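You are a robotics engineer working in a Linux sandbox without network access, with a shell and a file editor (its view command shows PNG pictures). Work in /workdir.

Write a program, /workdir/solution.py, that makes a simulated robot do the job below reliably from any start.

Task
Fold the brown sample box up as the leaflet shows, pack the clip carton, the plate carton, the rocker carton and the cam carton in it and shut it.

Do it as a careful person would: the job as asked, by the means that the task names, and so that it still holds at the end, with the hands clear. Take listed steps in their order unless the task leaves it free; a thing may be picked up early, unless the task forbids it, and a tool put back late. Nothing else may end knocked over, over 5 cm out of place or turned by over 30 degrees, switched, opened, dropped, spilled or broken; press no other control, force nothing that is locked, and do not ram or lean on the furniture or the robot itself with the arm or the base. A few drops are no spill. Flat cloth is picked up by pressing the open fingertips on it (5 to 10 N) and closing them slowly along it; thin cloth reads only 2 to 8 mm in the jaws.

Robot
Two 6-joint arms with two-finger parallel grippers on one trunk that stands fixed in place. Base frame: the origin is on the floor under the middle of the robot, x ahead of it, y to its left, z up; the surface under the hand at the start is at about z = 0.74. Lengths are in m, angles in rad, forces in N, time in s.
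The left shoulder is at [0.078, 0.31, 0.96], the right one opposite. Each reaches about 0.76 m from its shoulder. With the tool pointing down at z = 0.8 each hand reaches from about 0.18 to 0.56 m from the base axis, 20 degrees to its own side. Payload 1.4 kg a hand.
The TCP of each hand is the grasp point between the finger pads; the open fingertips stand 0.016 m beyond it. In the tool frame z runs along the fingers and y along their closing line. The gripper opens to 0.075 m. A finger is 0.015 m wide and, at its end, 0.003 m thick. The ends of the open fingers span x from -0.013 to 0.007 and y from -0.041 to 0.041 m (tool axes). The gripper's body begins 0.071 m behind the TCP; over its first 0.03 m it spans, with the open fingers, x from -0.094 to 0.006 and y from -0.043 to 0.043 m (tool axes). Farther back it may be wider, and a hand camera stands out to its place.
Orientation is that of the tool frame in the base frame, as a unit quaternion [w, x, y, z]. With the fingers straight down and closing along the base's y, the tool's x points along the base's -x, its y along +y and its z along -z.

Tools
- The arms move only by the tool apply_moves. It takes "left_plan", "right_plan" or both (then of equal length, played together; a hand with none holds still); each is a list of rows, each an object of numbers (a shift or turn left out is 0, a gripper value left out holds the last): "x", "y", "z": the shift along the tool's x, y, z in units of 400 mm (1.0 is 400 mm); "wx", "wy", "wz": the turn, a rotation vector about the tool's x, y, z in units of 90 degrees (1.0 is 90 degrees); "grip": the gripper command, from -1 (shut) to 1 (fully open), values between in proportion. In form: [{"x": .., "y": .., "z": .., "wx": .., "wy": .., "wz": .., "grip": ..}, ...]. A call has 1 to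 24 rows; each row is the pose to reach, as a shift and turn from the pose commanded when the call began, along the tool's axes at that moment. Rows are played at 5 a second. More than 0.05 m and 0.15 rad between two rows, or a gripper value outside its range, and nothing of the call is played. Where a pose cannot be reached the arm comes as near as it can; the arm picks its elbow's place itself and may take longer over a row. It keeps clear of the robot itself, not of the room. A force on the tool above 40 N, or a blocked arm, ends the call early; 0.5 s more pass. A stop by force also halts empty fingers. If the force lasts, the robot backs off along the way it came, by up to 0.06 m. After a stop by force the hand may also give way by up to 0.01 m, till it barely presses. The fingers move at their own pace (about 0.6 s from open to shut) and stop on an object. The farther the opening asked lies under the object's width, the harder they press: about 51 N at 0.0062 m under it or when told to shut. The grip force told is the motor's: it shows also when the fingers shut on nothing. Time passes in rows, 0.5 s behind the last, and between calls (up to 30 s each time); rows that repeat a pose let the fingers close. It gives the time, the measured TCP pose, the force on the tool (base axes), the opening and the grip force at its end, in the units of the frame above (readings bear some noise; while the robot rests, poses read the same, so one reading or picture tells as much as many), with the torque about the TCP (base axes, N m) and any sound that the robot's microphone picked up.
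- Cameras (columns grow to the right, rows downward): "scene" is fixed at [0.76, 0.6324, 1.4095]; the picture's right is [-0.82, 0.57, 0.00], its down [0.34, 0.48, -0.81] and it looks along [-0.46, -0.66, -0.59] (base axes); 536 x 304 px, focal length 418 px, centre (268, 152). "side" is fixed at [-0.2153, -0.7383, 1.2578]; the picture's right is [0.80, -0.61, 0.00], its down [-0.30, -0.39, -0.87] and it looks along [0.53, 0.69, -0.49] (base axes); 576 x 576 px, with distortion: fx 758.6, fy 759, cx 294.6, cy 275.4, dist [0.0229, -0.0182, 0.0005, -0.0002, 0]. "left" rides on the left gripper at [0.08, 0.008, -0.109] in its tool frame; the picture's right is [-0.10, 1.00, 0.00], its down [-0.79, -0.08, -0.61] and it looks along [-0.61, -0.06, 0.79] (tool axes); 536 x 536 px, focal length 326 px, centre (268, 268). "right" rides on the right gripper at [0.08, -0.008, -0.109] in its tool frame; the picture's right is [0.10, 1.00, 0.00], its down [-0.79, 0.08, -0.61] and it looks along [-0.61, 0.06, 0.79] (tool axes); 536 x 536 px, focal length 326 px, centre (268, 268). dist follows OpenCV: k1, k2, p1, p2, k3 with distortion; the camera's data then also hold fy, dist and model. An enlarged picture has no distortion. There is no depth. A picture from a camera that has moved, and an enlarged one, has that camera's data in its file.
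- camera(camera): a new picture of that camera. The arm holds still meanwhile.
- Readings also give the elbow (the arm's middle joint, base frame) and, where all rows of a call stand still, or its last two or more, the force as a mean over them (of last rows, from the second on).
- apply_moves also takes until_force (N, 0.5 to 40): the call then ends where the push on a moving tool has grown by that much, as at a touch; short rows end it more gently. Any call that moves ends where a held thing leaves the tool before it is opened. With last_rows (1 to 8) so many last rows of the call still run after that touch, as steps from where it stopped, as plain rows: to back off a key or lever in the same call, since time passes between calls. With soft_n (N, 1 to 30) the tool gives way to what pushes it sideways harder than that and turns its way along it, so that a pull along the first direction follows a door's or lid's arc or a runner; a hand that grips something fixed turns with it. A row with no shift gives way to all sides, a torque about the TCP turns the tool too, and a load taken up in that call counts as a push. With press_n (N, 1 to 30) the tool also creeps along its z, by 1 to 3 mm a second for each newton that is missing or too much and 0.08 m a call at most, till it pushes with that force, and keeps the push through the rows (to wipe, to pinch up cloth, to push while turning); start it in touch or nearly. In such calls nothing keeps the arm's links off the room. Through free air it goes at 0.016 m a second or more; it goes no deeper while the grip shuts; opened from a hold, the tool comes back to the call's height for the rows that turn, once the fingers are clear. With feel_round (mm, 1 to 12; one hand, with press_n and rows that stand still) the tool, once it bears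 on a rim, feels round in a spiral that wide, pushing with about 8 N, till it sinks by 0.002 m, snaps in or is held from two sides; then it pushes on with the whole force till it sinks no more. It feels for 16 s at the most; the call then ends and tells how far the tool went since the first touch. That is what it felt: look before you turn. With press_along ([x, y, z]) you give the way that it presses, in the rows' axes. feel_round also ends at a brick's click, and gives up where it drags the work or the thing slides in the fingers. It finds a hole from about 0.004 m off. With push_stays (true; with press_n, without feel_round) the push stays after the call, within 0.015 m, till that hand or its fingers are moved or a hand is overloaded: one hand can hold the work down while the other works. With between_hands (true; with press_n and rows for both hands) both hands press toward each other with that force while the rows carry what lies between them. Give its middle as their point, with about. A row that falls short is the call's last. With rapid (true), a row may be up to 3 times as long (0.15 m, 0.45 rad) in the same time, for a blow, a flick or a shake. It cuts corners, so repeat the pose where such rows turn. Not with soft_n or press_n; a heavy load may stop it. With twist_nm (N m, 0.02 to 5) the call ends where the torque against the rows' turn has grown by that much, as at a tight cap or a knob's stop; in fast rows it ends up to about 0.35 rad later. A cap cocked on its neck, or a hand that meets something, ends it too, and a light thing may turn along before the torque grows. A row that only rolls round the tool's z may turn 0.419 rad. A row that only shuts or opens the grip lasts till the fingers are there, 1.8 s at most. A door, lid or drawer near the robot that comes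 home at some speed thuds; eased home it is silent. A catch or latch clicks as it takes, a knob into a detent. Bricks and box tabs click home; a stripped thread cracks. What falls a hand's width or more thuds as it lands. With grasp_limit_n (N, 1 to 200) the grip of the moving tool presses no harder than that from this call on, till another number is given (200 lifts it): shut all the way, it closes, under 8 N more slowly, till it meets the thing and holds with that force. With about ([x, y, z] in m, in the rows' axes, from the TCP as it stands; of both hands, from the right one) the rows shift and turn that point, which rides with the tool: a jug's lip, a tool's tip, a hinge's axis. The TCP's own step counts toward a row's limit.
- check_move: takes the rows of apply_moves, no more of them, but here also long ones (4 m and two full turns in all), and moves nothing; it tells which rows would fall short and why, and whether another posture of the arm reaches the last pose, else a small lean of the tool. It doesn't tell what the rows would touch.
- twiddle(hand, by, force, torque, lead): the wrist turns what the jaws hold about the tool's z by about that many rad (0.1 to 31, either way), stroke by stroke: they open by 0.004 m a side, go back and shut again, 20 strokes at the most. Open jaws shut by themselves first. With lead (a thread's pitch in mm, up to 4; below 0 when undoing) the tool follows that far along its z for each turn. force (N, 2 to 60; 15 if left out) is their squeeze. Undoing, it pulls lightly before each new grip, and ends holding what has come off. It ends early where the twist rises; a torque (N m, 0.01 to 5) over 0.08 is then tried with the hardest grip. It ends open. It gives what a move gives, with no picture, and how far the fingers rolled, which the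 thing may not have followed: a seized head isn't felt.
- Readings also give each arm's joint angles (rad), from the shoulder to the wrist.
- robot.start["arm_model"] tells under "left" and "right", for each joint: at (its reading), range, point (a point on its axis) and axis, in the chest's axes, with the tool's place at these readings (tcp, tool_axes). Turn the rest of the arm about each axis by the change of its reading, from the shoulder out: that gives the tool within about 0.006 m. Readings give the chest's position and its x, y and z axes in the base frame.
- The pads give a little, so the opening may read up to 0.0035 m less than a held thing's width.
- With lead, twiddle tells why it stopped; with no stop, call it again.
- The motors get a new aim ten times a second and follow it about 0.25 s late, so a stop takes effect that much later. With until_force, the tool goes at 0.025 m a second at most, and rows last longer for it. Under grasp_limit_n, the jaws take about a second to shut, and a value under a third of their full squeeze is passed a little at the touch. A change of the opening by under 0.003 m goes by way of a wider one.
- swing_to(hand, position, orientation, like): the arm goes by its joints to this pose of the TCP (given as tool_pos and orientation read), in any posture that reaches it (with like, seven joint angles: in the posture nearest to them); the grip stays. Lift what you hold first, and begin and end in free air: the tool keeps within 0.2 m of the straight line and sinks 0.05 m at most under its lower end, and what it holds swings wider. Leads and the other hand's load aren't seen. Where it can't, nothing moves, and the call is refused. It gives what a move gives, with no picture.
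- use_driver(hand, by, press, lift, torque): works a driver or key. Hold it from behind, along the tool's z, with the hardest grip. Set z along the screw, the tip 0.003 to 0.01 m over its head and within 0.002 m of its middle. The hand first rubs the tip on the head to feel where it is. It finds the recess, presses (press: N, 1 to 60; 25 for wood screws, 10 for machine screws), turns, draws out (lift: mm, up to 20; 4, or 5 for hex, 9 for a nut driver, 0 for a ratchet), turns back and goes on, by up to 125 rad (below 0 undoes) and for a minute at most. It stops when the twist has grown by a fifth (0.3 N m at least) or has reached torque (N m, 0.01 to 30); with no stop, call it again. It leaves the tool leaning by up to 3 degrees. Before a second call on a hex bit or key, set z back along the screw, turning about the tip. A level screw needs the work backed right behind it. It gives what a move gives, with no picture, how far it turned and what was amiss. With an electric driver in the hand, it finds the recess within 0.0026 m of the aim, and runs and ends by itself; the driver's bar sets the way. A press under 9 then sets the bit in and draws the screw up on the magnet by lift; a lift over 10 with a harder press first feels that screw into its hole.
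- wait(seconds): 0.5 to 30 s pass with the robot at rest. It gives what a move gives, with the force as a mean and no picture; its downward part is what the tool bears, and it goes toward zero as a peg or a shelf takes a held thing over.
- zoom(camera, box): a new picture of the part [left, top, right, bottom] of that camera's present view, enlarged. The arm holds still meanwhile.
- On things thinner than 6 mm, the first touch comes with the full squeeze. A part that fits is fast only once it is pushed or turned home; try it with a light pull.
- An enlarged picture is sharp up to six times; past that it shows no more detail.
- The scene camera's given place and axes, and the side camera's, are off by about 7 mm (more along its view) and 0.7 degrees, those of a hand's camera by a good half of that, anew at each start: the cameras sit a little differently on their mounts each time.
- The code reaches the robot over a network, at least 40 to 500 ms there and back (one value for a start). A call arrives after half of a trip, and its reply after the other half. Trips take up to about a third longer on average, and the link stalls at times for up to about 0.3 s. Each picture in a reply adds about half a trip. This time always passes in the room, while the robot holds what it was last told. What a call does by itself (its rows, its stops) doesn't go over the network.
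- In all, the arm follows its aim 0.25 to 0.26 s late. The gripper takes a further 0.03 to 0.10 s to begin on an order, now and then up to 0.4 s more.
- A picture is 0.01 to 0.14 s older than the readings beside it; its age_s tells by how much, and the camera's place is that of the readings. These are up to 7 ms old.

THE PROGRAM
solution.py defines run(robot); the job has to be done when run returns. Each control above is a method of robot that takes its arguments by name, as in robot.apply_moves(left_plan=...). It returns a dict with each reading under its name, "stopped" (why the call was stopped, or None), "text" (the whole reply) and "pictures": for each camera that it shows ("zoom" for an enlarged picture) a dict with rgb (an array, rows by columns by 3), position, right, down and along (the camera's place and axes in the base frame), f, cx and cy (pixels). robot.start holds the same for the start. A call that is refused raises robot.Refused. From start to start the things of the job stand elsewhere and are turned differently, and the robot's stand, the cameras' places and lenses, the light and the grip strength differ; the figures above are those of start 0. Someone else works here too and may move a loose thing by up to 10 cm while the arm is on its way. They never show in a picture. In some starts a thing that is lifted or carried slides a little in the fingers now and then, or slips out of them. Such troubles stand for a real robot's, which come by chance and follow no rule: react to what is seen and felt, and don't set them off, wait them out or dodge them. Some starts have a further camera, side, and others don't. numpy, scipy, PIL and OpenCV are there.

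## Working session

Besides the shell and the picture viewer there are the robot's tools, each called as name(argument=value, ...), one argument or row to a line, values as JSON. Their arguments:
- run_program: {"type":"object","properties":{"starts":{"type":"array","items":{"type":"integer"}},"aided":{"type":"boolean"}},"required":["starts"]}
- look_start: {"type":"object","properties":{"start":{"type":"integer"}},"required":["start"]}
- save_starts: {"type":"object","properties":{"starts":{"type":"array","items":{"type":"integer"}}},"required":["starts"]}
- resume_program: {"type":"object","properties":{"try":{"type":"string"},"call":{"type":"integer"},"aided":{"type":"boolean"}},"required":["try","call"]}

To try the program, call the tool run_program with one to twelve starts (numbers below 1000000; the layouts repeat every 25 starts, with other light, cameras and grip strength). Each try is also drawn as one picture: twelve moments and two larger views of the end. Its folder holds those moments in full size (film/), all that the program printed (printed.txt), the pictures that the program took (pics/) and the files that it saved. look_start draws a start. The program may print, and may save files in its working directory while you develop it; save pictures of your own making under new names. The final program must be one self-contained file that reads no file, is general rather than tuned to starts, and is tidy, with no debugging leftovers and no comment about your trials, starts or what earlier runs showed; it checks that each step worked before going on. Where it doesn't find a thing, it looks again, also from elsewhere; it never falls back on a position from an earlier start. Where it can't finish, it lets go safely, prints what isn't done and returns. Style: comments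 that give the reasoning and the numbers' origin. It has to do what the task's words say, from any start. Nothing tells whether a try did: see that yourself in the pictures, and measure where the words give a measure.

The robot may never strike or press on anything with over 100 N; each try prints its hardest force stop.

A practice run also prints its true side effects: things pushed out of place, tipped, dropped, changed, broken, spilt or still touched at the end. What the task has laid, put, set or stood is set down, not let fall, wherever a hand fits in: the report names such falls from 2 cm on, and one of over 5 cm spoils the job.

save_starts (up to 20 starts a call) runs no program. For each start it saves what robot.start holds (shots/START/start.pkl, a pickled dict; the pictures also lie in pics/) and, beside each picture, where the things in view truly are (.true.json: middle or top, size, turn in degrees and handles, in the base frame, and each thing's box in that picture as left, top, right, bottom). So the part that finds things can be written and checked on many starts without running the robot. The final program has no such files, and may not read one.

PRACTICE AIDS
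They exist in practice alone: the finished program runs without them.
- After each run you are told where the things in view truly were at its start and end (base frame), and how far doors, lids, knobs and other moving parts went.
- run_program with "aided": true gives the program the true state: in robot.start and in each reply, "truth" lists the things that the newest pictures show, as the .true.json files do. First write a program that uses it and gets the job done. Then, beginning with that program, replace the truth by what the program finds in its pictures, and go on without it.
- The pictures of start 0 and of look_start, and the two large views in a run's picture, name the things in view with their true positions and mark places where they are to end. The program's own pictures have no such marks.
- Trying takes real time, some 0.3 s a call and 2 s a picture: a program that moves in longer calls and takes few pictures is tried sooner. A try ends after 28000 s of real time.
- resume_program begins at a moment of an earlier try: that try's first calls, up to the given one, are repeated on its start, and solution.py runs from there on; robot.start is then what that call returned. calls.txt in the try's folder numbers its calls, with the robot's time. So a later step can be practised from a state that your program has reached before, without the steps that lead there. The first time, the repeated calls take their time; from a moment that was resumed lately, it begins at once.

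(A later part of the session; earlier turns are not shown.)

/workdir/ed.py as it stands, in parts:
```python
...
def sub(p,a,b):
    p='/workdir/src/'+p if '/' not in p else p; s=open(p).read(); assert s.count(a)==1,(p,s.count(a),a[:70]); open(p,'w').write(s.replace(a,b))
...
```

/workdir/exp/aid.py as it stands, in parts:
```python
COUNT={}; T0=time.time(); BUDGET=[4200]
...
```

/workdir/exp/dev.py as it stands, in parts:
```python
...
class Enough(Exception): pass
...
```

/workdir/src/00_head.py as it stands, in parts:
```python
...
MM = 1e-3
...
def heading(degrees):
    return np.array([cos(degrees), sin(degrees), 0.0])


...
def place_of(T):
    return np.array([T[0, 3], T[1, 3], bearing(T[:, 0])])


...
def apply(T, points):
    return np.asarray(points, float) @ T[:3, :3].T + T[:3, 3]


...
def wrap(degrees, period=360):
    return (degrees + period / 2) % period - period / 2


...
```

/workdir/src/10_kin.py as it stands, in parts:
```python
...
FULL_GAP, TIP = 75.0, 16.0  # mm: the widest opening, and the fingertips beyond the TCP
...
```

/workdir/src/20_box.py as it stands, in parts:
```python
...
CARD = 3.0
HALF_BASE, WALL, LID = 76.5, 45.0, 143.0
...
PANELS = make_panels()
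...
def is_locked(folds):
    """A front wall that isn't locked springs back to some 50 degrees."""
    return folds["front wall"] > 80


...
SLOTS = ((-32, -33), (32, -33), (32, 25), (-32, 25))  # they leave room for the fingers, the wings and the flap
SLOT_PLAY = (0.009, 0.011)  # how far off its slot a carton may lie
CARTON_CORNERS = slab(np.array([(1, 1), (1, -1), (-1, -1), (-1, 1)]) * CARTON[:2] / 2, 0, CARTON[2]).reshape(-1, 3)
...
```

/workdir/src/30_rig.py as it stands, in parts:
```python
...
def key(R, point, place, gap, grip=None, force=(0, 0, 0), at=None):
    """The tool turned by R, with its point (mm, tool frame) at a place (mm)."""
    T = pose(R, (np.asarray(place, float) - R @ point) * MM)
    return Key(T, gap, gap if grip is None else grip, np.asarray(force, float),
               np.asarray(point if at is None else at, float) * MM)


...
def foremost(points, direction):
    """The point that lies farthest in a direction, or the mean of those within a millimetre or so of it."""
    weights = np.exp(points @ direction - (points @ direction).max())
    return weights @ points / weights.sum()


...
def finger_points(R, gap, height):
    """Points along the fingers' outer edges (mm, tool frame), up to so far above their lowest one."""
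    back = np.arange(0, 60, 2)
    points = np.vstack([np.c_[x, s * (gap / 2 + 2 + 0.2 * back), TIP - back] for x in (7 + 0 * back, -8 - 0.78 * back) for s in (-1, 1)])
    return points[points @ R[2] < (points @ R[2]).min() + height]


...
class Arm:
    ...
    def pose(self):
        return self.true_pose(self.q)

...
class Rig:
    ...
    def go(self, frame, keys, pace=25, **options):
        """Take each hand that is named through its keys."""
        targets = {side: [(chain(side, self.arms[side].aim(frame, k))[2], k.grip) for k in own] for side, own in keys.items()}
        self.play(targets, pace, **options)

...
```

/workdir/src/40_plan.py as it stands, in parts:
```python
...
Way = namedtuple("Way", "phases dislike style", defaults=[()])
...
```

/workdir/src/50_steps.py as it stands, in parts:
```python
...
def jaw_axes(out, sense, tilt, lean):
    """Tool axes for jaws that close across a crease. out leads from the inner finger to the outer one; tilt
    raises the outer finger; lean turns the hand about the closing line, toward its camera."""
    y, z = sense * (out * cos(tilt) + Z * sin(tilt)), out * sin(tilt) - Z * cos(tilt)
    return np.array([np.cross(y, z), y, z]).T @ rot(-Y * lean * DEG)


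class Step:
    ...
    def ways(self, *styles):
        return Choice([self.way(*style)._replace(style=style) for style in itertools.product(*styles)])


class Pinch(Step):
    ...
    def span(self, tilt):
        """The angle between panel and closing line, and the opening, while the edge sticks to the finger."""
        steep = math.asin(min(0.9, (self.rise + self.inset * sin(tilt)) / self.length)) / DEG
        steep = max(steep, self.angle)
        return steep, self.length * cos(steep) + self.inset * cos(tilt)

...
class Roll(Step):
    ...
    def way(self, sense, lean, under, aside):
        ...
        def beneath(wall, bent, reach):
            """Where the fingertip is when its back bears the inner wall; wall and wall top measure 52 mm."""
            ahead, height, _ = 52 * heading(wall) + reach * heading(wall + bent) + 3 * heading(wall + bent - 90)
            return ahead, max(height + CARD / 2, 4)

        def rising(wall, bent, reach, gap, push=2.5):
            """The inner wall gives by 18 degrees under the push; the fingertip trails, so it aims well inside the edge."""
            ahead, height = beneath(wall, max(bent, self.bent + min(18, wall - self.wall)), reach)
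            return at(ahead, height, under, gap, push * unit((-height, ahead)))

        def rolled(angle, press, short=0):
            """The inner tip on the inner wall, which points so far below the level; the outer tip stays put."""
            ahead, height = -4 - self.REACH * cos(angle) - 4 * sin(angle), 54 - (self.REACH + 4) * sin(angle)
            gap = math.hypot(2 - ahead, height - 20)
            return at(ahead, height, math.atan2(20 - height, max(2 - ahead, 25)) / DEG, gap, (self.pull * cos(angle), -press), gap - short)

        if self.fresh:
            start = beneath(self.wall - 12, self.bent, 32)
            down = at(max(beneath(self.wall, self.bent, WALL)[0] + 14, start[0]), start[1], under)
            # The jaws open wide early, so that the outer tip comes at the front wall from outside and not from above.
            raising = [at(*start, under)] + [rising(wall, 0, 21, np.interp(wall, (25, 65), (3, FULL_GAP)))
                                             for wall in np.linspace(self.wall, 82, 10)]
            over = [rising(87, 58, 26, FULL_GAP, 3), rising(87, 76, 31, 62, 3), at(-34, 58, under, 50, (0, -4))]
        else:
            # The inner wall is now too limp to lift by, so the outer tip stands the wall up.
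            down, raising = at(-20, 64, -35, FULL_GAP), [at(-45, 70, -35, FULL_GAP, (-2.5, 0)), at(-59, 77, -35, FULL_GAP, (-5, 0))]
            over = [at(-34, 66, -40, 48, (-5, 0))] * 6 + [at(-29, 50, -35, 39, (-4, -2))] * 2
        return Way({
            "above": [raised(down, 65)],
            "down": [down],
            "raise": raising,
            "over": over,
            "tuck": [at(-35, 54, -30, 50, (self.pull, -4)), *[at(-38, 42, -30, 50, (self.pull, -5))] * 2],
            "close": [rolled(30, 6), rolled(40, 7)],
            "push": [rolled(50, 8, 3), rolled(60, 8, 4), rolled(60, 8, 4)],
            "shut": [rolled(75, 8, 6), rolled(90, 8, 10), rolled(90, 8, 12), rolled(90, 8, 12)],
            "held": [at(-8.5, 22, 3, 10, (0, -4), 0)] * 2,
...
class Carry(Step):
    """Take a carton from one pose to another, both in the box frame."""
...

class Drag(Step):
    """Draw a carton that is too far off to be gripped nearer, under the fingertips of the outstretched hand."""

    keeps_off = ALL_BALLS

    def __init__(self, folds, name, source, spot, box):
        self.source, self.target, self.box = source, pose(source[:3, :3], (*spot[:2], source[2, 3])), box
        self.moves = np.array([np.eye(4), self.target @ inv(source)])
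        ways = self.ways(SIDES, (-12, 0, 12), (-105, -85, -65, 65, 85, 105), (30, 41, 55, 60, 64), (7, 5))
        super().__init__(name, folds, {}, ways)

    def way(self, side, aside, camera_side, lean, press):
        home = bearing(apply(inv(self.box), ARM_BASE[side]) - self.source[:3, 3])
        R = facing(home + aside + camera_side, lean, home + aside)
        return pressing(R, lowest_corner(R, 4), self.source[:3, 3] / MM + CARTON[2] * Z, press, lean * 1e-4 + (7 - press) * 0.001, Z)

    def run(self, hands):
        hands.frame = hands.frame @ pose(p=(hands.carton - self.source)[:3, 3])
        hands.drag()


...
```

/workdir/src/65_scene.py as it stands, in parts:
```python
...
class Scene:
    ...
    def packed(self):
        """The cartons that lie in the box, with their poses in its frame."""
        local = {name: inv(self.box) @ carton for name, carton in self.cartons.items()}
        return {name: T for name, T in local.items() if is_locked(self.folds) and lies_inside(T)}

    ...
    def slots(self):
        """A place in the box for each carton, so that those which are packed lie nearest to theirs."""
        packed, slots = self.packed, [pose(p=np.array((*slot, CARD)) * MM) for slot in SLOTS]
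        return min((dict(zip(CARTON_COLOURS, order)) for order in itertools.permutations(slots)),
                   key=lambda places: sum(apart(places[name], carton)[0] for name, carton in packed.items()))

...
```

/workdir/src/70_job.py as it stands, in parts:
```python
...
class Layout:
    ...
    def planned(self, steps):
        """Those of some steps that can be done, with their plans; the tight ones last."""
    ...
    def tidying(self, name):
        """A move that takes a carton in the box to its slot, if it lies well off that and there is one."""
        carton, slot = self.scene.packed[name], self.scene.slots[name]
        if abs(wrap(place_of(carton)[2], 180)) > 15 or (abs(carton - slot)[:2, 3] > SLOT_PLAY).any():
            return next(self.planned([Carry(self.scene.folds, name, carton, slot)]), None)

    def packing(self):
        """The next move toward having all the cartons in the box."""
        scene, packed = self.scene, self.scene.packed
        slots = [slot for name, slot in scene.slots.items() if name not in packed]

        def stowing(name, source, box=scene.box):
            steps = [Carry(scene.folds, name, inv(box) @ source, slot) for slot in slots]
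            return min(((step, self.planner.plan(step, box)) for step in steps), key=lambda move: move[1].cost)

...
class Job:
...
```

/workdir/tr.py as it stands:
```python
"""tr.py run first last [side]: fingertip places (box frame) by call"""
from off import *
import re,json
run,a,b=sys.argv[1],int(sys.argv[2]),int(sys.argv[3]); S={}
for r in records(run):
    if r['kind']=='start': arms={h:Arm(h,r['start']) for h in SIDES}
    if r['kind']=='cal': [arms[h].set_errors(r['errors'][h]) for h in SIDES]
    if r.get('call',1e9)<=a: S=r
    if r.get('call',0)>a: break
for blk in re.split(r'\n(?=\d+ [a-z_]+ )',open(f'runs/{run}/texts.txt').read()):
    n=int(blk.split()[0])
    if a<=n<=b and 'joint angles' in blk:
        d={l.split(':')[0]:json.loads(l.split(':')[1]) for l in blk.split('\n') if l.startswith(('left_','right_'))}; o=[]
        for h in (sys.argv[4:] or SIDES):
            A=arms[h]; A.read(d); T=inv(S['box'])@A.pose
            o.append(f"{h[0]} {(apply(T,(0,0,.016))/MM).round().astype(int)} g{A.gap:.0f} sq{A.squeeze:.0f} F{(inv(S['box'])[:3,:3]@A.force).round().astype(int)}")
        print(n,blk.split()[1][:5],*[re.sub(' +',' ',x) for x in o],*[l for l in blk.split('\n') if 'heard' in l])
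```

```bash
cd /workdir && python3 tr.py 081_start438 483 506 | cut -c1-260 | head -50; cat exp/x.py exp/z.py | head -70
```

```text
484 apply r [ -91 -185 201] g4 sq0 F[-1 1 1] l [-76 207 248] g4 sq0 F[-1 2 -1]
485 swing r [ 17 -39 88] g4 sq0 F[2 0 0] l [-77 207 248] g4 sq0 F[-2 4 -2]
486 wait r [ 18 -39 88] g4 sq0 F[-2 0 -1] l [-77 207 248] g4 sq0 F[-1 0 -2]
488 apply r [ 3 -11 17] g4 sq0 F[0 0 0] l [-77 207 248] g4 sq0 F[0 0 0]
489 apply r [ 4 -13 1] g3 sq0 F[ 1 -1 16] l [-77 207 248] g4 sq0 F[0 1 0]
490 swing r [ 4 -13 1] g3 sq0 F[ 1 0 16] l [-40 188 74] g4 sq0 F[0 0 1]
491 apply r [ 4 -13 1] g3 sq0 F[ 2 0 17] l [-41 190 9] g4 sq0 F[1 0 2]
492 apply r [ 0 -11 7] g4 sq0 F[ 0 -1 0] l [-41 186 8] g4 sq0 F[ 2 -1 -1]
493 apply r [ 2 -11 6] g4 sq0 F[1 0 2] l [-41 185 8] g4 sq0 F[ 1 -1 1]
494 apply r [ 3 -13 6] g4 sq0 F[3 1 1] l [-41 185 8] g4 sq0 F[1 0 0]
495 apply r [ 2 -12 6] g4 sq0 F[1 0 1] l [-41 183 11] g12 sq0 F[-1 0 0]
496 apply r [ 3 -12 6] g4 sq0 F[0 1 3] l [-44 188 107] g12 sq0 F[-1 1 -1]
497 apply r [ 1 -11 7] g12 sq0 F[1 0 2] l [-44 187 107] g12 sq0 F[ 0 1 -2]
498 apply r [ 2 -13 101] g12 sq0 F[ 3 0 -1] l [-44 187 108] g12 sq0 F[ 1 0 -1]
499 swing r [-83 -77 202] g12 sq0 F[3 0 1] l [-43 187 108] g12 sq0 F[ 0 0 -1]
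500 swing r [-84 -78 202] g12 sq0 F[2 0 0] l [ -7 95 289] g12 sq0 F[-7 2 -3]
501 wait r [-84 -78 202] g12 sq0 F[1 0 0] l [ -6 95 290] g12 sq0 F[-2 1 -1]
503 swing r [-88 -57 161] g12 sq0 F[3 0 2] l [ -6 95 290] g12 sq0 F[-2 0 0]
504 wait r [-89 -57 161] g12 sq0 F[3 0 1] l [ -6 95 290] g12 sq0 F[-2 0 -2]
506 apply r [-89 -56 161] g3 sq0 F[0 0 0] l [ -6 95 290] g12 sq0 F[-3 1 -1]

for p in 'Roll.tuck Roll.close Roll.shut Shut.wings Shut.catch Shut.curl Shut.tuck Shut.enter Shut.home Shut.leave'.split(): FILM[p]=('scene',(0,0,40),0.3)
_go2=Hands.go
def go2(self,phase,*a,**k):
    _go2(self,phase,*a,**k)
    if isinstance(self.step,Shut) and 'Shut.'+phase in FILM and '' in TRUTH:
        Bi=inv(true_box()); c=apply(Bi,TRUTH['lid']['centre'])/MM; l=TRUTH['lid']['now']; f=TRUTH['lid flap']['now']
        b=min(np.arange(30,100,.5),key=lambda b:np.linalg.norm(lid_point(b,l,71.5)-c[1:]))
        a=self.rig.arms[self.side]; T=inv(GAUGE[0]@true_box())@a.pose; tips=sorted(apply(T,np.array([(7,s*a.gap/2,TIP) for s in(1,-1)])*MM)/MM,key=lambda p:p[1])
        log(f'        b {b:.0f} T {b+l:.0f} f {f:.0f} edge',ints(lid_point(b,l,LID+36.5*cos(f),36.5*sin(f))),'end',ints(lid_point(b,l,LID)),'tips',*[ints(t[1:]) for t in tips],f'tilt {math.atan2(-T[1,2],-T[2,2])/DEG:.0f}')
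Hands.go=go2
_go3=Hands.go; _put=Hands.put_down
def go3(self,phase,*a,**k):
    if isinstance(self.step,Shut) and phase=='catch': self.eyes.picture(self.side)
    _go3(self,phase,*a,**k)
    if isinstance(self.step,Shut) and phase in('wings','catch','curl','tuck','enter'): self.eyes.picture(self.side)
def put(self,side,way):
    if isinstance(self.step,Shut) and self.begun: self.eyes.picture(side)
    _put(self,side,way)
Hands.go=go3; Hands.put_down=put

def peek(h,tag):
    h.rig.call('camera',camera='scene'); A=angles(); a=h.rig.arms[h.side]; Bi=inv(h.frame); T=Bi@a.pose
    tips=sorted(apply(T,np.array([(7,s*a.gap/2,TIP) for s in(1,-1)])*MM)/MM,key=lambda p:p[1])
    w,t,i=[A.get(k,np.nan) for k in('front wall','wall top','inner wall')]
    if np.isnan(w+t+i): return log('      ',tag,A)
    c=np.array([HALF_BASE,1.5])+45*heading(w)[:2]+7*heading(w+t)[:2]; d=tips[0][1:]-c; u=heading(w+t+i)[:2]
    o=h.rig.arms[h.helper]
    log(f'      {tag} w{w:.0f} t{t:.0f} i{i:.0f} along {d@u:.0f} off {d[0]*u[1]-d[1]*u[0]:.0f} tips',*[ints(p[1:]) for p in tips],'F',ints((Bi[:3,:3]@a.force)[1:]),f'sq{a.squeeze:.0f} H{o.force[2]:.0f}',slid(h))
_go5=Hands.go
def go5(self,phase,pace=25,**k):
    _go5(self,phase,pace,**k)
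    if isinstance(self.step,Roll) and phase in('raise','over'): peek(self,phase[:2])
Hands.go=go5
_harder=Hands.bear_down
def harder(self,side,force):
    if force!=18: peek(self,'p')
    _harder(self,side,force); peek(self,'P' if side==self.side else 'PP')
Hands.bear_down=harder
```

```bash
cd /workdir && for d in runs/07[0-8]* runs/08*; do [ -f $d/log.txt ] && awk -v d=${d#runs/} '/^#[0-9]+ Pinch inner/{n++} /=> .*wall top/{if(!r) w=$0} /^#[0-9]+ Roll/{if(!r){r=1; h=$5" "$7" "$9" "$10}} r==1&&/down: err/{e=$3} r==1&&/ ra w/{print d,n,substr(w,match(w,/wall top/),13),h,e,$2,$3,$4,$6,$8; r=2} r==1&&/SETBACK/{print d,n,substr(w,match(w,/wall top/),13),h,e,$2,$3,$4; r=2}' $d/log.txt; done | cut -c1-150 | head -80; grep -A3 -m2 "^492\|#492" runs/081_start438/texts.txt | cut -c1-600 | head; cat res.py exp/y.py
```

```text
070_start175 3 wall top: 15} l10 -163 44>133 x-49 0,0,1 curl a hand
070_start178 3 wall top: 16, l15 -163 44>133 x-49 1,0,3 lift the cam
070_start180 2 wall top: 15} l10 -163 44>133 x-49 1,0,2 raise stopped in
070_start181 2 wall top: 13} l14 -163 44>133 x-49 3,0,4 grip stopped in
070_start182 2 wall top: 13} l7 -167 37>142 x-49 3,-2,1 over the fingers
070_start185 4 wall top: 12} l10 -163 44>133 x-49 4,0,3 enter a hand
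070_start189 3 wall top: 14} l16 -163 44>133 x-49 -2,0,1 grip stopped in
070_start191 2 wall top: 5,  l10 -167 37>142 x-49 1,0,3 shut stopped in
070_start196 3 wall top: 13} l7 -163 44>133 x-49 1,-2,1 approach the cam
070_start199 2 wall top: 21} l12 -163 44>133 x-49 2,-1,3 raise stopped in
073_start211 2 wall top: 15} l11 -163 44>133 x-49 2,1,3 over the fingers
073_start217 5 wall top: 14} l7 -163 44>133 x-21 2,1,4 over the fingers
073_start218 2 wall top: 16} l12 -163 44>133 x-49 1,0,3 grip stopped in
073_start219 2 wall top: 15} l12 -163 44>133 x-49 1,0,3 grip stopped in
073_start220 3 wall top: 13} l12 -163 44>133 x-49 -1,1,3 approach no clear
073_start222 3 wall top: 17} l11 -163 44>133 x-49 1,3,12 down the fingers
073_start223 2 wall top: 14} l7 -167 37>142 x-21 2,0,3 over the fingers
074_start223 2 wall top: 16} l17 -163 44>133 x-49 2,2,3 w-0 t16 i1 37 11
075_start211 2 wall top: 18} l8 -163 44>133 x-21 2,-1,3 w-0 t8 i14 35 9
076_start215 2 wall top: 15, l12 -163 44>133 x-49 0,0,2 w72 t36 i15 30 3
076_start223 2 wall top: 13} l9 -163 44>133 x-21 -1,0,3 w68 t40 i9 37 -0
076_start225 3 wall top: 12} l12 -163 44>133 x-49 1,2,4 w63 t48 i11 35 1
076_start226 3 wall top: 16} l15 -163 44>133 x-49 3,1,5 w66 t40 i14 35 -1
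076_start227 2 wall top: 15} l12 -163 44>133 x-49 0,-2,2 w70 t34 i10 33 -2
076_start230 2 wall top: 13} l12 -163 44>133 x-49 2,0,4 w68 t45 i11 36 3
076_start232 2 wall top: 13} l13 -163 44>133 x-49 1,1,2 w66 t39 i11 35 -2
076_start234 2 wall top: 14} l13 -163 44>133 x-49 -1,2,2 w68 t43 i11 32 3
076_start235 3 wall top: 12, l14 -163 44>133 x-49 2,2,4 w64 t43 i12 35 -1
076_start241 2 wall top: 10} l9 -163 44>133 x-49 0,1,2 w73 t30 i17 29 2
076_start249 2 wall top: 17} l15 -163 44>133 x-49 2,2,3 w69 t22 i25 35 -4
077_start253 3 wall top: 11} l14 -163 44>133 x-49 0,3,3 w70 t38 i9 30 0
077_start254 3 wall top: 11} l8 -163 44>133 x-49 2,1,3 w65 t41 i14 35 -2
077_start256 4 wall top: 12} l8 -167 37>142 x-49 3,-3,2 w25 t31 i4 24 -73
077_start258 2 wall top: 14} l12 -163 44>133 x-49 2,0,5 w67 t39 i10 36 -1
077_start260 3 wall top: 19} l16 -163 44>133 x-49 2,2,4 w72 t37 i12 30 1
077_start261 2 wall top: 6,  l12 -163 44>133 x-49 2,3,2 w75 t17 i24 27 1
077_start262 2 wall top: 14} l12 -163 44>133 x-49 1,1,3 w61 t51 i12 34 1
077_start264 2 wall top: 17, l12 -163 44>133 x-49 1,2,3 w76 t35 i11 27 3
077_start266 2 wall top: 15} l12 -163 44>133 x-49 1,-2,3 w66 t46 i12 32 2
077_start268 3 wall top: 18} l18 -163 44>133 x-49 1,0,2 w67 t42 i19 33 4
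077_start271 3 wall top: 16} l9 -163 44>133 x-49 1,0,3 w72 t33 i8 31 -0
077_start274 2 wall top: 8,  l11 -163 44>133 x-49 1,1,3 w72 t24 i21 33 -0
078_start263 3 wall top: 14} l8 -163 44>133 x-49 1,1,3 raise stopped in
078_start267 3 wall top: 17, l7 -163 44>133 x-21 2,1,5 w69 t46 i10 31 3
078_start269 2 wall top: 14, l12 -163 44>133 x-49 0,2,1 w72 t35 i11 27 1
078_start270 2 wall top: 5,  l12 -163 44>133 x-49 1,2,2 w74 t18 i30 28 2
078_start272 2 wall top: 14} l12 -163 44>133 x-49 1,1,3 w74 t34 i10 27 3
078_start275 2 wall top: 14} l12 -167 37>142 x-49 0,3,4 w60 t56 i13 36 0
078_start276 2 wall top: 15} l12 -163 44>133 x-49 2,1,2 w72 t38 i10 28 1
078_start277 3 wall top: 12, l13 -163 44>133 x-49 1,-2,3 w70 t35 i9 34 -1
078_start280 2 wall top: 13} l12 -163 44>133 x-49 0,2,3 w60 t49 i14 39 -0
078_start284 4 wall top: 15} l12 -163 44>133 x-49 1,1,3 w67 t40 i11 35 -2
078_start285 3 wall top: 10} l12 -163 44>133 x-49 1,0,4 w66 t42 i10 33 -0
078_start298 3 wall top: 13} l7 -163 44>133 x-21 3,1,2 w67 t41 i10 37 -0
080_start411 2 wall top: 16} l11 -163 44>133 x-49 3,1,1 w73 t31 i14 32 -0
080_start412 3 wall top: 14, l9 -163 44>133 x-49 1,2,3 w60 t50 i16 34 2
080_start413 4 wall top: 11} l8 -163 44>133 x-49 0,-1,2 w64 t44 i10 38 -1
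080_start414 5 wall top: 14, l13 -163 44>133 x-49 2,0,4 w67 t42 i10 33 -0
080_start416 2 wall top: 15} l14 -163 44>133 x-49 1,0,3 w68 t39 i12 32 -0
080_start417 2 wall top: 15} l8 -163 44>133 x-21 1,-1,3 w74 t34 i8 29 0
080_start419 4 wall top: 15} l12 -163 44>133 x-49 -1,3,2 w66 t43 i12 33 0
080_start421 4 wall top: 12} l11 -163 44>133 x-49 1,1,2 w61 t44 i13 38 -4
081_start437 2 wall top: 14} l11 -163 44>133 x-49 0,2,2 w72 t37 i9 26 2
081_start438 4 wall top: 11} l12 -163 44>133 x-49 1,0,3 raise stopped in
081_start439 2 wall top: 14} l11 -163 44>133 x-49 1,1,3 w65 t46 i12 35 3
081_start440 3 wall top: 6} l12 -163 44>133 x-49 0,2,3 w80 t17 i22 25 3
081_start441 2 wall top: 14} l12 -163 44>133 x-49 1,1,3 w63 t48 i13 35 2
081_start442 2 wall top: 13, l12 -163 44>133 x-49 1,1,3 w67 t43 i12 35 2
081_start443 3 wall top: 13} l9 -163 44>133 x-21 0,0,2 w68 t38 i12 31 1
081_start444 4 wall top: 17} l12 -167 37>142 x-49 1,1,2 w66 t50 i12 30 2
081_start445 3 wall top: 13} l7 -163 44>133 x-49 1,1,3 w71 t35 i12 31 0
081_start447 2 wall top: 16} l11 -163 44>133 x-49 0,2,1 w72 t34 i13 29 1
081_start448 3 wall top: 13} l9 -163 44>133 x-21 1,0,3 w68 t39 i10 36 -1
081_start449 2 wall top: 8} l12 -163 44>133 x-49 0,-3,3 w72 t25 i20 34 1
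492 apply_moves time: 1011.6
left_tool_pos: [0.3567, 0.0043, 0.7631]
left_orientation: [0.235, -0.098, 0.921, -0.295]
left_contact_force: [1.8, -0.9, -0.9]
"""res.py run:call ...: write exp/state.py with what the program knew at those calls; picked by the robot's time"""
from off import *
import base64,zlib
ALL={}
for a in sys.argv[1:]:
    run,call=a.split(':'); call=int(call); S={'call':call}
    for r in records(run):
        if r['kind']=='cal': S['errors']=r['errors']; S['ground']={k:np.float16(np.minimum(v,.2)) if isinstance(v,np.ndarray) and v.ndim==2 else v for k,v in (r['ground'] if 'wall' in r['ground'] else vars(ground_of(run))).items()}
        if r.get('call',1e9)<=call: S.update({k:r[k] for k in('box','folds','cartons')})
    t=[float(l.split()[1]) for l in open(f'runs/{run}/calls.txt') if l.split()[0]==str(call)][0]; ALL[t]=S; print(a,t)
open('exp/state.py','w').write(f'''import base64,zlib
STATES=pickle.loads(zlib.decompress(base64.b64decode({base64.b64encode(zlib.compress(pickle.dumps(ALL)))!r})))
def _bearings(self):
    STATE=STATES[min(STATES,key=lambda t:abs(t-NOW[0]))]
    s=self.scene; s.box,s.folds,s.cartons=STATE['box'],STATE['folds'],STATE['cartons']; s.ground=Ground.__new__(Ground); CALLS[0]=STATE['call']+EXTRA[0]; SEEN.update(s.folds); PHASE_SEEN.update(s.folds)
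    vars(s.ground).update({{k:np.float32(v) if isinstance(v,np.ndarray) else v for k,v in STATE['ground'].items()}})
    for h,a in self.arms.items(): a.set_errors(STATE['errors'][h])
''')

_attempt3=Job.attempt
def attempt3(self,step,plan):
    if 'wing' in step.name or isinstance(step,Ear) or COUNT.get(('Shut','lid'),0)>=1: raise Enough('next')
    _attempt3(self,step,plan)
Job.attempt=attempt3
Job.finish=lambda self: None
Job.MOST_SETBACKS=1
```

```bash
cd /workdir && cat src/20_box.py | sed -n 1,130p; sed -n 1,40p src/30_rig.py
```

```text
# ---------------------------------------------------------------- the box

# The blank as measured in the hand cameras' pictures, in mm. Its frame lies on the table under the middle
# of the base, with y toward the front wall and x toward the left side. A panel has a parent, the direction
# in which it leads away from its crease, where the crease and its far edge lie in that direction, and an outline.
Panel = namedtuple("Panel", "parent out crease edge outline")
CARD = 3.0
HALF_BASE, WALL, LID = 76.5, 45.0, 143.0


def make_panels():
    def both_halves(*half):
        return np.array(half + tuple((-x, y) for x, y in half[::-1]))

    panels = {
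        "base": Panel(None, Y, 0, 0, both_halves((76.5, -76.5), (76.5, 76.5))),
        "front wall": Panel("base", Y, 76.5, 121.5, both_halves((76.5, 76.5), (78, 82), (78, 121.5))),
        "wall top": Panel("front wall", Y, 121.5, 128.5, both_halves((73.2, 121.5), (73.2, 128.5))),
        "inner wall": Panel("wall top", Y, 128.5, 170.5, both_halves(
            (73.2, 128.5), (70.5, 170.5), (59, 170.5), (57, 173.5), (27, 173.5), (25, 170.5))),
        "back wall": Panel("base", -Y, 76.5, 121.5, both_halves((76.5, -121.5), (76.5, -76.5))),
        "lid": Panel("back wall", -Y, 121.5, 264.5, both_halves((72.3, -264.5), (72.3, -121.5))),
        "lid flap": Panel("lid", -Y, 264.5, 301, both_halves((55.7, -301), (67.3, -264.5))),
    }
    for name, s in (("left", 1), ("right", -1)):
        def mirrored(*corners):
            return (np.array(corners) * (s, 1))[::s]

        side = name + " side"
        panels[side] = Panel("base", s * X, 76.5, 121.5, mirrored(
            (76.5, -73.5), (121.5, -73.5), (121.5, 73.5), (76.5, 73.5)))
        panels[name + " front ear"] = Panel(side, Y, 73.5, 131.5, mirrored(
            (79.6, 73.5), (119.5, 73.5), (119.5, 110.6), (110, 131.5), (79.6, 131.5)))
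        panels[name + " back ear"] = Panel(side, -Y, 73.5, 125, mirrored(
            (79.6, -73.5), (79.6, -125), (110, -125), (119.5, -105.5), (119.5, -73.5)))
        panels[name + " lid wing"] = Panel("lid", s * X, 72.3, 109.3, mirrored(
            (72.3, -257.3), (109.3, -243.3), (109.3, -168.5), (102, -155.5), (94, -142), (87.7, -134.8),
            (80.5, -129.7), (72.3, -128)))
    return panels


PANELS = make_panels()
FLAT = dict.fromkeys(PANELS, 0.0)
STOPS_SQUARE = ("left side", "right side", "front wall", "wall top", "back wall", "lid")  # these go no farther than 90 degrees


def is_locked(folds):
    """A front wall that isn't locked springs back to some 50 degrees."""
    return folds["front wall"] > 80


def is_shut(folds):
    return folds["back wall"] + folds["lid"] > 174


def loose(folds):
    """The panels that have been bent and can still move."""
    return [name for name in PANELS if folds[name] > 5 and (not is_locked(folds) or "lid" in name or name == "back wall")]


def hidden(folds):
    """The panels that can't be seen for others."""
    names = ["wall top", "inner wall", "left front ear", "right front ear"] * bool(is_locked(folds))
    return names + ["left back ear", "right back ear", "left lid wing", "right lid wing", "lid flap"] * bool(is_shut(folds))


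def panel_poses(folds):
    """For each panel, the pose that takes it from the flat blank to where these fold angles put it."""
    poses = {None: np.eye(4)}
    for name, panel in PANELS.items():
        hinge = (panel.out * panel.crease + Z * CARD / 2) * MM
        axis = np.array([panel.out[1], -panel.out[0], 0])
        poses[name] = poses[panel.parent] @ turned(hinge, axis * folds[name] * DEG)
    del poses[None]
    return poses


def box_distance(points, folds):
    """How far points in the box frame lie from the panels that stand up."""
    distance = np.full(points.shape[:-1], 1.0)
    for name, T in panel_poses(folds).items():
        if T[2, 2] < cos(8):
            outline = PANELS[name].outline
            low, high = np.r_[outline.min(0), 0] * MM, np.r_[outline.max(0), CARD] * MM
            distance = np.minimum(distance, block_distance(apply(inv(T), points), low, high))
    return distance


def slab(outline, low, high):
    """The corners (m) of a plate with this outline (mm), first its lower face and then its upper one."""
    return np.array([np.c_[outline, np.full(len(outline), z)] for z in (low, high)]) * MM


SLABS = {name: slab(panel.outline, 0, CARD) for name, panel in PANELS.items()}


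def edge_points(corners):
    """Points about 5 mm apart along a slab's edges, each with a second one a little farther along its edge."""
    pairs = []
    for a, b in zip(corners.reshape(-1, 3), np.roll(corners, -1, 1).reshape(-1, 3)):
        n = int(np.linalg.norm(b - a) / 0.005)
        pairs += [a + (i + 0.5) / n * (b - a) + np.outer((0, MM), unit(b - a)) for i in range(n)]
    return np.array(pairs)


EDGES = {name: edge_points(corners) for name, corners in SLABS.items()}


def folded(box, folds, points=SLABS):
    """Each panel's corners, or other points of it, as they lie in the room."""
    return [apply(box @ T, points[name].reshape(-1, 3)) for name, T in panel_poses(folds).items()]


CARTON = np.array([54.0, 42.0, 20.0])
SLOTS = ((-32, -33), (32, -33), (32, 25), (-32, 25))  # they leave room for the fingers, the wings and the flap
SLOT_PLAY = (0.009, 0.011)  # how far off its slot a carton may lie
CARTON_CORNERS = slab(np.array([(1, 1), (1, -1), (-1, -1), (-1, 1)]) * CARTON[:2] / 2, 0, CARTON[2]).reshape(-1, 3)
# A carton that has been dropped may stand on its side or on its end.
STANDING = [pose(rot(X * 90 * DEG), np.array([0, 10, 21]) * MM), pose(rot(Y * 90 * DEG), np.array([-10, 0, 27]) * MM)]


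def lies_inside(carton):
    """Whether a pose in the box frame is on the base."""
    return abs(carton[:2, 3]).max() < HALF_BASE * MM


def carton_distance(centres, radii, carton):
    return block_distance(apply(inv(carton), centres), CARTON_CORNERS.min(0), CARTON_CORNERS.max(0)) - radii


# ---------------------------------------------------------------- driving the arms

# One pose of a motion: the tool's pose, the opening expected and the one asked for (mm), and the force
# that the hand is to push with (N) at a point of the tool.
Key = namedtuple("Key", "T gap grip force at")


def key(R, point, place, gap, grip=None, force=(0, 0, 0), at=None):
    """The tool turned by R, with its point (mm, tool frame) at a place (mm)."""
    T = pose(R, (np.asarray(place, float) - R @ point) * MM)
    return Key(T, gap, gap if grip is None else grip, np.asarray(force, float),
               np.asarray(point if at is None else at, float) * MM)


def stacked(keys):
    """Many keys as one whose fields are arrays."""
    return Key(*map(np.array, zip(*keys)))


def raised(k, height):
    """A key lifted by so many mm, with no force."""
    return k._replace(T=pose(p=Z * height * MM) @ k.T, force=np.zeros(3))


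def facing(camera_side, lean=0.0, toward=None):
    """Tool axes with the fingers down and the camera toward a bearing, the hand leaning toward another."""
    x = heading(camera_side)
    tipped = rot(np.cross(Z, heading(camera_side if toward is None else toward)) * lean * DEG)
    return tipped @ np.array([x, np.cross(-Z, x), -Z]).T


def foremost(points, direction):
    """The point that lies farthest in a direction, or the mean of those within a millimetre or so of it."""
    weights = np.exp(points @ direction - (points @ direction).max())
    return weights @ points / weights.sum()


def lowest_corner(R, gap):
    return foremost(np.array([(x, s * (gap / 2 + 1.5), TIP) for x in (-7, 7) for s in (-1, 1)]), -R[2])
```

```bash
cd /workdir && sed -n 1,165p src/40_plan.py
```

```text
# ---------------------------------------------------------------- planning

BEAM = np.array([[-0.2, -0.45, 0.79], [0.16, 0.45, 0.865]])  # the crossbeam that the arms stand on
COLUMN_RADIUS = 0.085  # of the column under it
ROOM_NEEDED, ROOM_WANTED = 0.006, 0.03
SELF_MARGIN = 0.01  # about what the robot keeps between the commanded poses of its arms
ROOM_PER_RAD = 0.2  # to weigh a joint's room to its limit against a distance

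BULK = np.r_[0, 9, 10, 14, 23, 24, FINGERS.stop:len(RADII) - 1]  # the balls that matter between the arms

# One way to do a step: its keys by phase, how much less it is liked (in m of room), and what it was made from.
Way = namedtuple("Way", "phases dislike style", defaults=[()])
# What the other hand does meanwhile: its choice of ways to press, during which phases, the shapes that the box
# goes through then, and the balls that must not meet the box.
Help = namedtuple("Help", "choice phases shapes keeps_off", defaults=[ALL_BALLS])
Plan = namedtuple("Plan", "cost room side way helps")
NO_PLAN = Plan(np.inf, -1.0, None, None, [])
Rated = namedtuple("Rated", "ways cost room balls aimed")


def outline_of(way):
    """A few keys that stand for the whole motion, each with the name of its phase."""
    return [(phase, keys[i]) for phase, keys in way.phases.items()
            for i in sorted({*range(0, len(keys), min(4, max(len(keys) // 2, 1))), len(keys) - 1})]


class Choice:
    """Ways to do the same thing, with the keys that outline them in one array."""

    def __init__(self, ways):
        self.ways, self.dislike = ways, np.array([way.dislike for way in ways])
        self.keys = stacked([stacked([k for _, k in outline_of(way)]) for way in ways])


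def between(a, b):
    """The least distance between two arms, for each row of poses of the first against all poses of the second."""
    a, b, radii = a[..., BULK, :], b[..., BULK, :].reshape(-1, 3), RADII[BULK]
    d = (cdist(a.reshape(-1, 3), b) - np.tile(radii, len(b) // len(radii))).min(1)
    return (d.reshape(a.shape[:-1]) - radii).reshape(len(a), -1).min(1)


def tightness(room):
    return np.maximum(ROOM_WANTED - room, 0) ** 2 / ROOM_WANTED + (room < ROOM_NEEDED) * 0.2


def pressing(R, point, place, press, dislike, coming_from=None):
    """The way to press down with the fingertips. The jaws stay ajar, or they would count as gripping.

    A fingertip that leans by about 48 degrees has no hold on card, so no way uses that lean.
    """
    down = key(R, point, place, 4, force=-press * Z)
    coming_from = Z / 2 - R[:, 2] if coming_from is None else coming_from
    above = down._replace(T=pose(p=coming_from * (65 - place[2] * 2 / 3) * MM) @ down.T, force=np.zeros(3))
    return Way({"above": [above], "down": [down]}, dislike)


@functools.lru_cache
def pins(spots, press, leans=(18, 32, 43)):
    """Ways to pin the blank at one of these spots, the first ones best. A pin withstands nearly half its press sideways."""
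    ways = []
    for camera_side in range(0, 360, 45):
        for lean, toward in [(0, 0), *itertools.product(leans, range(0, 360, 30))]:
            R = facing(camera_side, lean, toward)
            ways += [pressing(R, lowest_corner(R, 4), spot, press, lean * 1e-4 + i * 0.003) for i, spot in enumerate(spots)]
    return Choice(ways)


class Planner:
    """Chooses among ways by the room that they leave to the joints' limits and to all that is in the way."""

    def __init__(self, arms, scene):
        self.arms, self.scene = arms, scene
        self.tried = []  # a step that has to be repeated is done in another way than before, if a good one is left

    def static_room(self, side, centres):
        hand, r = centres[..., :-5, :], RADII[:-5]
        own = np.linalg.norm(hand[..., None, :] - centres[..., None, -2:, :], axis=-1).min(-1) - RADII[-1]
        stand = block_distance(hand, ARM_BASE[side] - 0.1 * Z, ARM_BASE[side] + 0.02 * Z) - 0.065
        room = np.minimum.reduce([own, stand, block_distance(hand, *BEAM), self.scene.ground.distance(hand)]) - r
        return np.minimum(room.min(-1), (hand[..., 2] - r - TABLE - 0.01)[..., BEHIND_FINGERS].min(-1))

    def rate(self, choice, side, step, box, shapes, part):
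        """Those ways that one hand can take. Only this part of its balls has to keep off the box."""
        arm, frames = self.arms[side], box @ step.moves
        T = frames[:, None] @ choice.keys.T[:, None]  # by way, frame and key
        q = joints_for(side, T)
        limits = joint_room(q - arm.errors[0])
        fit = np.flatnonzero(limits.min((1, 2)) > 0)
        if not len(fit):
            return Rated([], [], [], [], [])
        T, keys = T[fit], Key(*(field[fit] for field in choice.keys))
        aims, gaps = np.stack([arm.aim(frame, keys) for frame in frames], 1), keys.gap[:, None]
        centres, aimed = balls(side, q[fit], gaps), balls(side, aims, gaps)
        boxes = frames if step.name == "box" else [box] * len(frames)
        local = np.stack([apply(inv(B), centres[:, i, :, part]) for i, B in enumerate(boxes)], 1)
        tips = centres[..., (0, len(FINGER_BALLS)), :]
        rooms = [ROOM_PER_RAD * np.minimum(limits[fit], joint_room(aims)),
                 self.static_room(side, centres),
                 # The robot holds back from itself by the commanded pose, so that one needs room too.
                 block_distance(aimed, *BEAM) - RADII - 0.005,
                 # An arm that is aimed too far from where it stands counts as blocked.
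                 0.05 + 0.004 * np.linalg.norm(keys.force, axis=-1).max(1)[:, None, None]
                 - np.linalg.norm((chain(side, aims)[2] - T)[..., :3, 3], axis=-1),
                 3 * (np.min([box_distance(local, folds) for folds in shapes], 0) - RADII[part]),  # the box's place is known best
                 np.where(tips[..., 2] < TABLE + 0.012, self.scene.ground.on_table(tips) - 0.005, 1)]
        rooms = np.array([room.reshape(len(fit), -1).min(1) for room in rooms])
        repeats = [self.tried.count((step.name, side, choice.ways[i].style)) for i in fit]
        cost = tightness(rooms).sum(0) + choice.dislike[fit] + 0.006 * np.array(repeats)
        for name, carton in self.scene.cartons.items():
            if name != step.name:
                cost += np.clip(0.006 - carton_distance(centres, RADII, carton).min((1, 2, 3)), 0, 0.015)
        order = [i for i in np.argsort(cost) if rooms[:, i].min() > 0]
        return Rated([choice.ways[i] for i in fit[order]], cost[order], rooms.min(0)[order], centres[order], aimed[order])

    def card_clears(self, step, box):
        """Whether the panels that a step raises get past the beam, which the flat blank may lie under."""
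        points = [np.vstack(folded(box, folds)) for h in step.helps for folds in h.shapes[1:]]
        return all(block_distance(own, *BEAM).min() > 0.012 for own in points)

    def plan(self, step, box):
        """The best way to do a step if the box lies so, with the other hand's part in it."""
        best = NO_PLAN
        for side in SIDES if self.card_clears(step, box) else ():
            own = self.rate(step.choice, side, step, box, [step.folds], step.keeps_off)
            helpers = [self.rate(h.choice, OTHER[side], step, box, h.shapes, h.keeps_off) for h in step.helps if own.ways]
            if not all(rated.ways for rated in helpers):
                continue
            for way, cost, room, centres, aimed in zip(*own):
                if cost + sum(rated.cost[0] for rated in helpers) > best.cost - 0.001:
                    break
                chosen = []
                for h, rated in zip(step.helps, helpers):
                    meanwhile = [h.phases is None or phase in h.phases for phase, _ in outline_of(way)]
                    keys = slice(None if h.phases else -1, None)  # it may come or go in the middle of the step
                    gaps = np.min([between(theirs[:, i, keys], c[meanwhile]) - margin
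                                   for ours, theirs, margin in ((centres, rated.balls, 0.003), (aimed, rated.aimed, SELF_MARGIN))
                                   for i, c in enumerate(ours)], 0)
                    i = np.argmin(rated.cost + tightness(gaps))
                    cost, room = cost + rated.cost[i] + tightness(gaps[i]), min(room, rated.room[i], gaps[i])
                    chosen.append(rated.ways[i])
                if room > 0 and cost < best.cost:
                    best = Plan(cost, room, side, way, chosen)
        return best

    def free_room(self, side, q, gap, alone=False):
        """The room of an arm that is to touch nothing; alone, if the other arm will make way."""
        centres = balls(side, q, gap)
        box = box_distance(apply(inv(self.scene.box), centres), self.scene.folds) - RADII
        above = (centres[..., 2] - RADII).min(-1) - TABLE - 0.03
        room = np.minimum.reduce([self.static_room(side, centres), box.min(-1), above])
        return room if alone else np.minimum(room, between(centres, self.arms[OTHER[side]].balls))

    def rests(self, side):
        """Postures high above the table, from the middle to the arm's own side."""
        s = 1 if side == "left" else -1
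        poses = [pose(facing(180 + s * turn, lean), ARM_BASE[side] + reach * heading(s * turn) + height * Z)
                 for turn in (-35, -10, 15, 38, 60) for reach, height, lean in ((0.27, 0.0, 8), (0.36, 0.08, 25))]
        return joints_for(side, np.array(poses))

    def route(self, side, goal):
        """Postures to swing through to a goal: straight if that is clear, else by way of higher ones."""
        arm = self.arms[side]
        start = arm.q

        def shifted(q, shift):
```

```bash
cd /workdir && cat > e_tmp.py <<'E'
from ed import *
sub('src/50_steps.py','''class Drag(Step):''','''class Nudge(Step):
    """Push a packed carton off a wall. The jaws straddle the wall, so that it guides a finger down into the gap, and open."""

    def __init__(self, folds, name, source, wall):
        self.out, self.thickness = PANELS[wall].out, 10 if wall == "front wall" else CARD
        corners = apply(source, CARTON_CORNERS) / MM
        self.target = pose(p=(PACKING_SPACE[wall] - 10 - (corners @ self.out).max()) * MM * self.out) @ source
        # Pushed toward its outermost corner, a carton that lies askew turns back.
        spot = np.clip((corners.mean(0) + foremost(corners / 3, self.out) * 3) / 2, -40, 40) * (1 - abs(self.out) - Z)
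        self.place = spot + (HALF_BASE + (CARD - self.thickness) / 2) * self.out
        super().__init__(name, folds, {}, self.ways((1, -1), (0, 12, 25, 35)))

    def way(self, sense, lean):
        def at(height, play):
            return key(R, (0, 0, TIP), self.place + height * Z, self.thickness + play)

        R = jaw_axes(self.out, sense, 0, lean)
        fingers = (finger_points(R, 0, WALL - 13) - (0, 0, TIP)) @ R.T + self.place
        into_corner = max(abs(fingers @ np.cross(Z, self.out)).max() - 66, 0)
        return Way({
            "above": [at(95, 24)],
            "down": [at(33, 24)],
            "push": [at(33, 1), at(33, 1), at(13, 1), at(13, 1), at(13, 27), at(13, 27), at(33, 27)],
            "leave": [at(95, 27)],
        }, lean * 1e-4 + into_corner * 1e-3)

    def run(self, hands):
        hands.go("down", 15)
        for _ in range(2):  # a finger that finds no gap at first makes one, by drawing the carton along under its tip
            hands.go("push", 6, grasp_limit_n=8)
        hands.go("leave", 15)


class Drag(Step):''')
sub('src/20_box.py','''SLOT_PLAY = (0.009, 0.011)  # how far off its slot a carton may lie
''','''SLOT_PLAY = (0.009, 0.011)  # how far off its slot a carton may lie while others are still to come
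PACKING_SPACE = {"left side": 67, "right side": 67, "front wall": 58}  # beyond it, a wing or the flap would land on a carton
''')
span('src/70_job.py','''        """A move that takes a carton in the box to its slot''','''    def packing(self):''','''        """A move for a packed carton that is in the way of the lid or of the cartons to come, if there is one."""
        folds, carton, slot = self.scene.folds, self.scene.packed[name], self.scene.slots[name]
        corners = apply(carton, CARTON_CORNERS) / MM
        steps = [Nudge(folds, name, carton, wall) for wall, most in PACKING_SPACE.items() if (corners @ PANELS[wall].out).max() > most]
        astray = abs(wrap(place_of(carton)[2], 180)) > 15 or (abs(carton - slot)[:2, 3] > SLOT_PLAY).any()
        if astray and (steps or len(self.scene.packed) < len(SLOTS)):
            steps.append(Carry(folds, name, carton, slot))
        return next(self.planned(steps), None)

''')
E
cat ed.py | head -20; python3 e_tmp.py; sed -n '/def tidying/,/def packing/p' src/70_job.py; sed -n '/^def finger_points/,/^class/p' src/30_rig.py; cat exp/aid.py | cut -c1-260 | head -90
```

```text
"""small edit helpers"""
def sub(p,a,b):
    p='/workdir/src/'+p if '/' not in p else p; s=open(p).read(); assert s.count(a)==1,(p,s.count(a),a[:70]); open(p,'w').write(s.replace(a,b))
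def span(p,a,z,b):
    """replace from a up to (not including) z; z=None: to the end"""
    p='/workdir/src/'+p if '/' not in p else p; s=open(p).read(); assert s.count(a)==1,(p,s.count(a),a[:70]); i=s.index(a); j=len(s) if z is None else s.index(z,i+1); open(p,'w').write(s[:i]+b+s[j:])
    def tidying(self, name):
        """A move for a packed carton that is in the way of the lid or of the cartons to come, if there is one."""
        folds, carton, slot = self.scene.folds, self.scene.packed[name], self.scene.slots[name]
        corners = apply(carton, CARTON_CORNERS) / MM
        steps = [Nudge(folds, name, carton, wall) for wall, most in PACKING_SPACE.items() if (corners @ PANELS[wall].out).max() > most]
        astray = abs(wrap(place_of(carton)[2], 180)) > 15 or (abs(carton - slot)[:2, 3] > SLOT_PLAY).any()
        if astray and (steps or len(self.scene.packed) < len(SLOTS)):
            steps.append(Carry(folds, name, carton, slot))
        return next(self.planned(steps), None)

    def packing(self):
def finger_points(R, gap, height):
    """Points along the fingers' outer edges (mm, tool frame), up to so far above their lowest one."""
    back = np.arange(0, 60, 2)
    points = np.vstack([np.c_[x, s * (gap / 2 + 2 + 0.2 * back), TIP - back] for x in (7 + 0 * back, -8 - 0.78 * back) for s in (-1, 1)])
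    return points[points @ R[2] < (points @ R[2]).min() + height]


# An arm's errors, in rad and m. Rows: the joints' offsets, their sag per N m of load, the pose of the arm's stand,
# and that of the camera's mount. This type of arm leans back by a degree, and its wrist's joints are the soft ones.
USUAL_ERRORS = np.array([[0] * 6, [0, 0.6, 0.4, 8, 15, 15], [0, -18, 0, 0, 0, -1], [0] * 6]) / 1000
ERROR_SPREAD = np.array([[6, 16, 16, 36, 30, 40], [1, 1, 2, 5, 15, 70], [8, 6, 4, 2, 2, 2.5], [7, 6, 6, 3, 3, 6]]) / 1000


class Arm:
COUNT={}; T0=time.time(); BUDGET=[4200]
_attempt2=Job.attempt
def attempt2(self,step,plan):
    k=(type(step).__name__,step.name); COUNT[k]=COUNT.get(k,0)+1
    if COUNT[k]>{'Pinch':14,'Slide':12,'Shift':14,'Carry':10,'Drag':8,'Shut':4,'Roll':4}.get(k[0],5) or time.time()-T0>BUDGET[0]: raise Enough(f'too many {k}')
    _attempt2(self,step,plan)
Job.attempt=attempt2
```

```bash
cd /workdir && cat > e_tmp.py <<'E'
from ed import *
sub('src/70_job.py','''        if astray and (steps or len(self.scene.packed) < len(SLOTS)):
''','''        if astray and (steps or len(self.scene.packed) < len(SLOTS)) or corners[:, 2].max() > WALL:
''')
span('src/50_steps.py','''        if self.fresh:
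            start = beneath''','''        else:
            # The inner wall is now too limp''','''        if self.fresh:
            start = beneath(self.wall - 12, self.bent, 32)
            down = at(max(beneath(self.wall, self.bent, WALL)[0] + 14, start[0]), start[1], under)
            # The jaws open wide early, so that the outer tip comes at the front wall from outside and not from above.
            raising = [at(*start, under)] + [rising(wall, 0, 21, np.interp(wall, (25, 65), (3, FULL_GAP)))
                                             for wall in np.linspace(self.wall, 82, 10)]
            over = [rising(87, 58, 26, FULL_GAP, 3), rising(87, 76, 31, 62, 3), at(-34, 58, under, 50, (0, -4))]
            if self.bent > 30:
                # An inner wall that is bent so far would only fold over, so the fingers take up the front wall itself.
                raising = [at(*beneath(wall, 0, -10), under, 3, 3.5 * heading(wall + 90)[:2] * (wall > self.wall))
                           for wall in np.linspace(self.wall - 8, 88, 11)]
                over[:2] = [at(3, 54, under, 3, (-3.5, 0)), at(-26, 78, under - 10, 42, (-3, 0))]
''')
E
python3 e_tmp.py
cat > exp/y.py <<'E'

_attempt3=Job.attempt
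def attempt3(self,step,plan):
    if 'wing' in step.name or step.name=='box' and is_locked(step.folds) and not self.scene.packed or COUNT.get(('Shut','lid'),0)>=1 or COUNT.get(('Roll','front wall'),0)>=2: raise Enough('next')
    _attempt3(self,step,plan)
Job.attempt=attempt3
Job.finish=lambda self: None
Job.MOST_SETBACKS=1
E
python3 res.py 081_start438:482 081_start438:551 081_start448:1028; sed -n '480,484p;549,553p' runs/081_start438/calls.txt; sed -n '1025,1031p' runs/081_start448/calls.txt; ./mk.sh src/*.py exp/dev.py exp/aid.py exp/state.py exp/x.py exp/z.py exp/y.py; grep -n "Carry\|Drag" exp/dev.py | cut -c1-200
```

```text
081_start438:482 988.2
081_start438:551 1128.8
081_start448:1028 1492.1
480 985.2 s swing_to
481 986.7 s swing_to
482 988.2 s wait
483 988.6 s camera
484 997.4 s apply_moves
549 1125.5 s camera
550 1127.3 s swing_to
551 1128.8 s wait
552 1129.2 s camera
553 1134.4 s apply_moves
1025 1489.5 s wait
1026 1489.5 s camera
1027 1491.0 s swing_to
1028 1492.1 s wait
1029 1492.1 s camera
1030 1496.7 s apply_moves
1031 1498.1 s swing_to
```

```bash
cd /workdir && grep -n "kind=\|'kind'\|record(" exp/dev.py | cut -c1-200; python3 res.py 081_start438:483 081_start438:552 081_start448:1029; ./mk.sh src/*.py exp/dev.py exp/aid.py exp/state.py exp/x.py exp/z.py exp/y.py; cat t76.py | head -30
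```

```text
21:        dump(kind='shot',cam=a['camera'],pic=r['pictures'][a['camera']],read={h:(x.q,x.gap) for h,x in self.arms.items()},truth=dict(TRUTH),t=NOW[0],tag=TAG[0],call=CALLS[0],**state())
68:    dump(kind='step',type=type(step).__name__,name=step.name,result=step.result,call=CALLS[0],**state()); TAG[0]=step.name
79:    _bearings(self); dump(kind='cal',errors={h:a.errors for h,a in self.arms.items()},ground=vars(self.scene.ground),**state()); log('box',pl(self.scene.box),{n:pl(c) for n,c in self.scene.cartons.
98:    take(robot.start); dump(kind='start',start=robot.start); t=time.time()
081_start438:483 988.6
081_start438:552 1129.2
081_start448:1029 1492.1
from t68 import *
j=job_at('078_start285',708); j.slack=dict.fromkeys(FLAT,1.5)
def tell(m): s,p=m; print(type(s).__name__,s.name,p.side,round(p.room/MM),pl(j.scene.box@(s.moves[-1] if s.name=='box' else getattr(s,'target',np.eye(4)))),round(time.time()-t),'s',flush=True)
t=time.time(); j.layout.failures=['rocker carton']*3
for i in range(5):
    m=j.choose(agenda(j.scene.folds,j.slack)); tell(m); s=m[0]; j.layout.failures=[]
    if s.name=='box': j.scene.move_box(j.scene.box@s.moves[-1])
    elif s.name in j.scene.cartons: j.scene.cartons[s.name]=j.scene.box@s.target
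    else: break
j=job_at('078_start285',708); j.layout.failures=['rocker carton']*3; tell(j.layout.away_from(j.scene.cartons.keys(),0.03))
```

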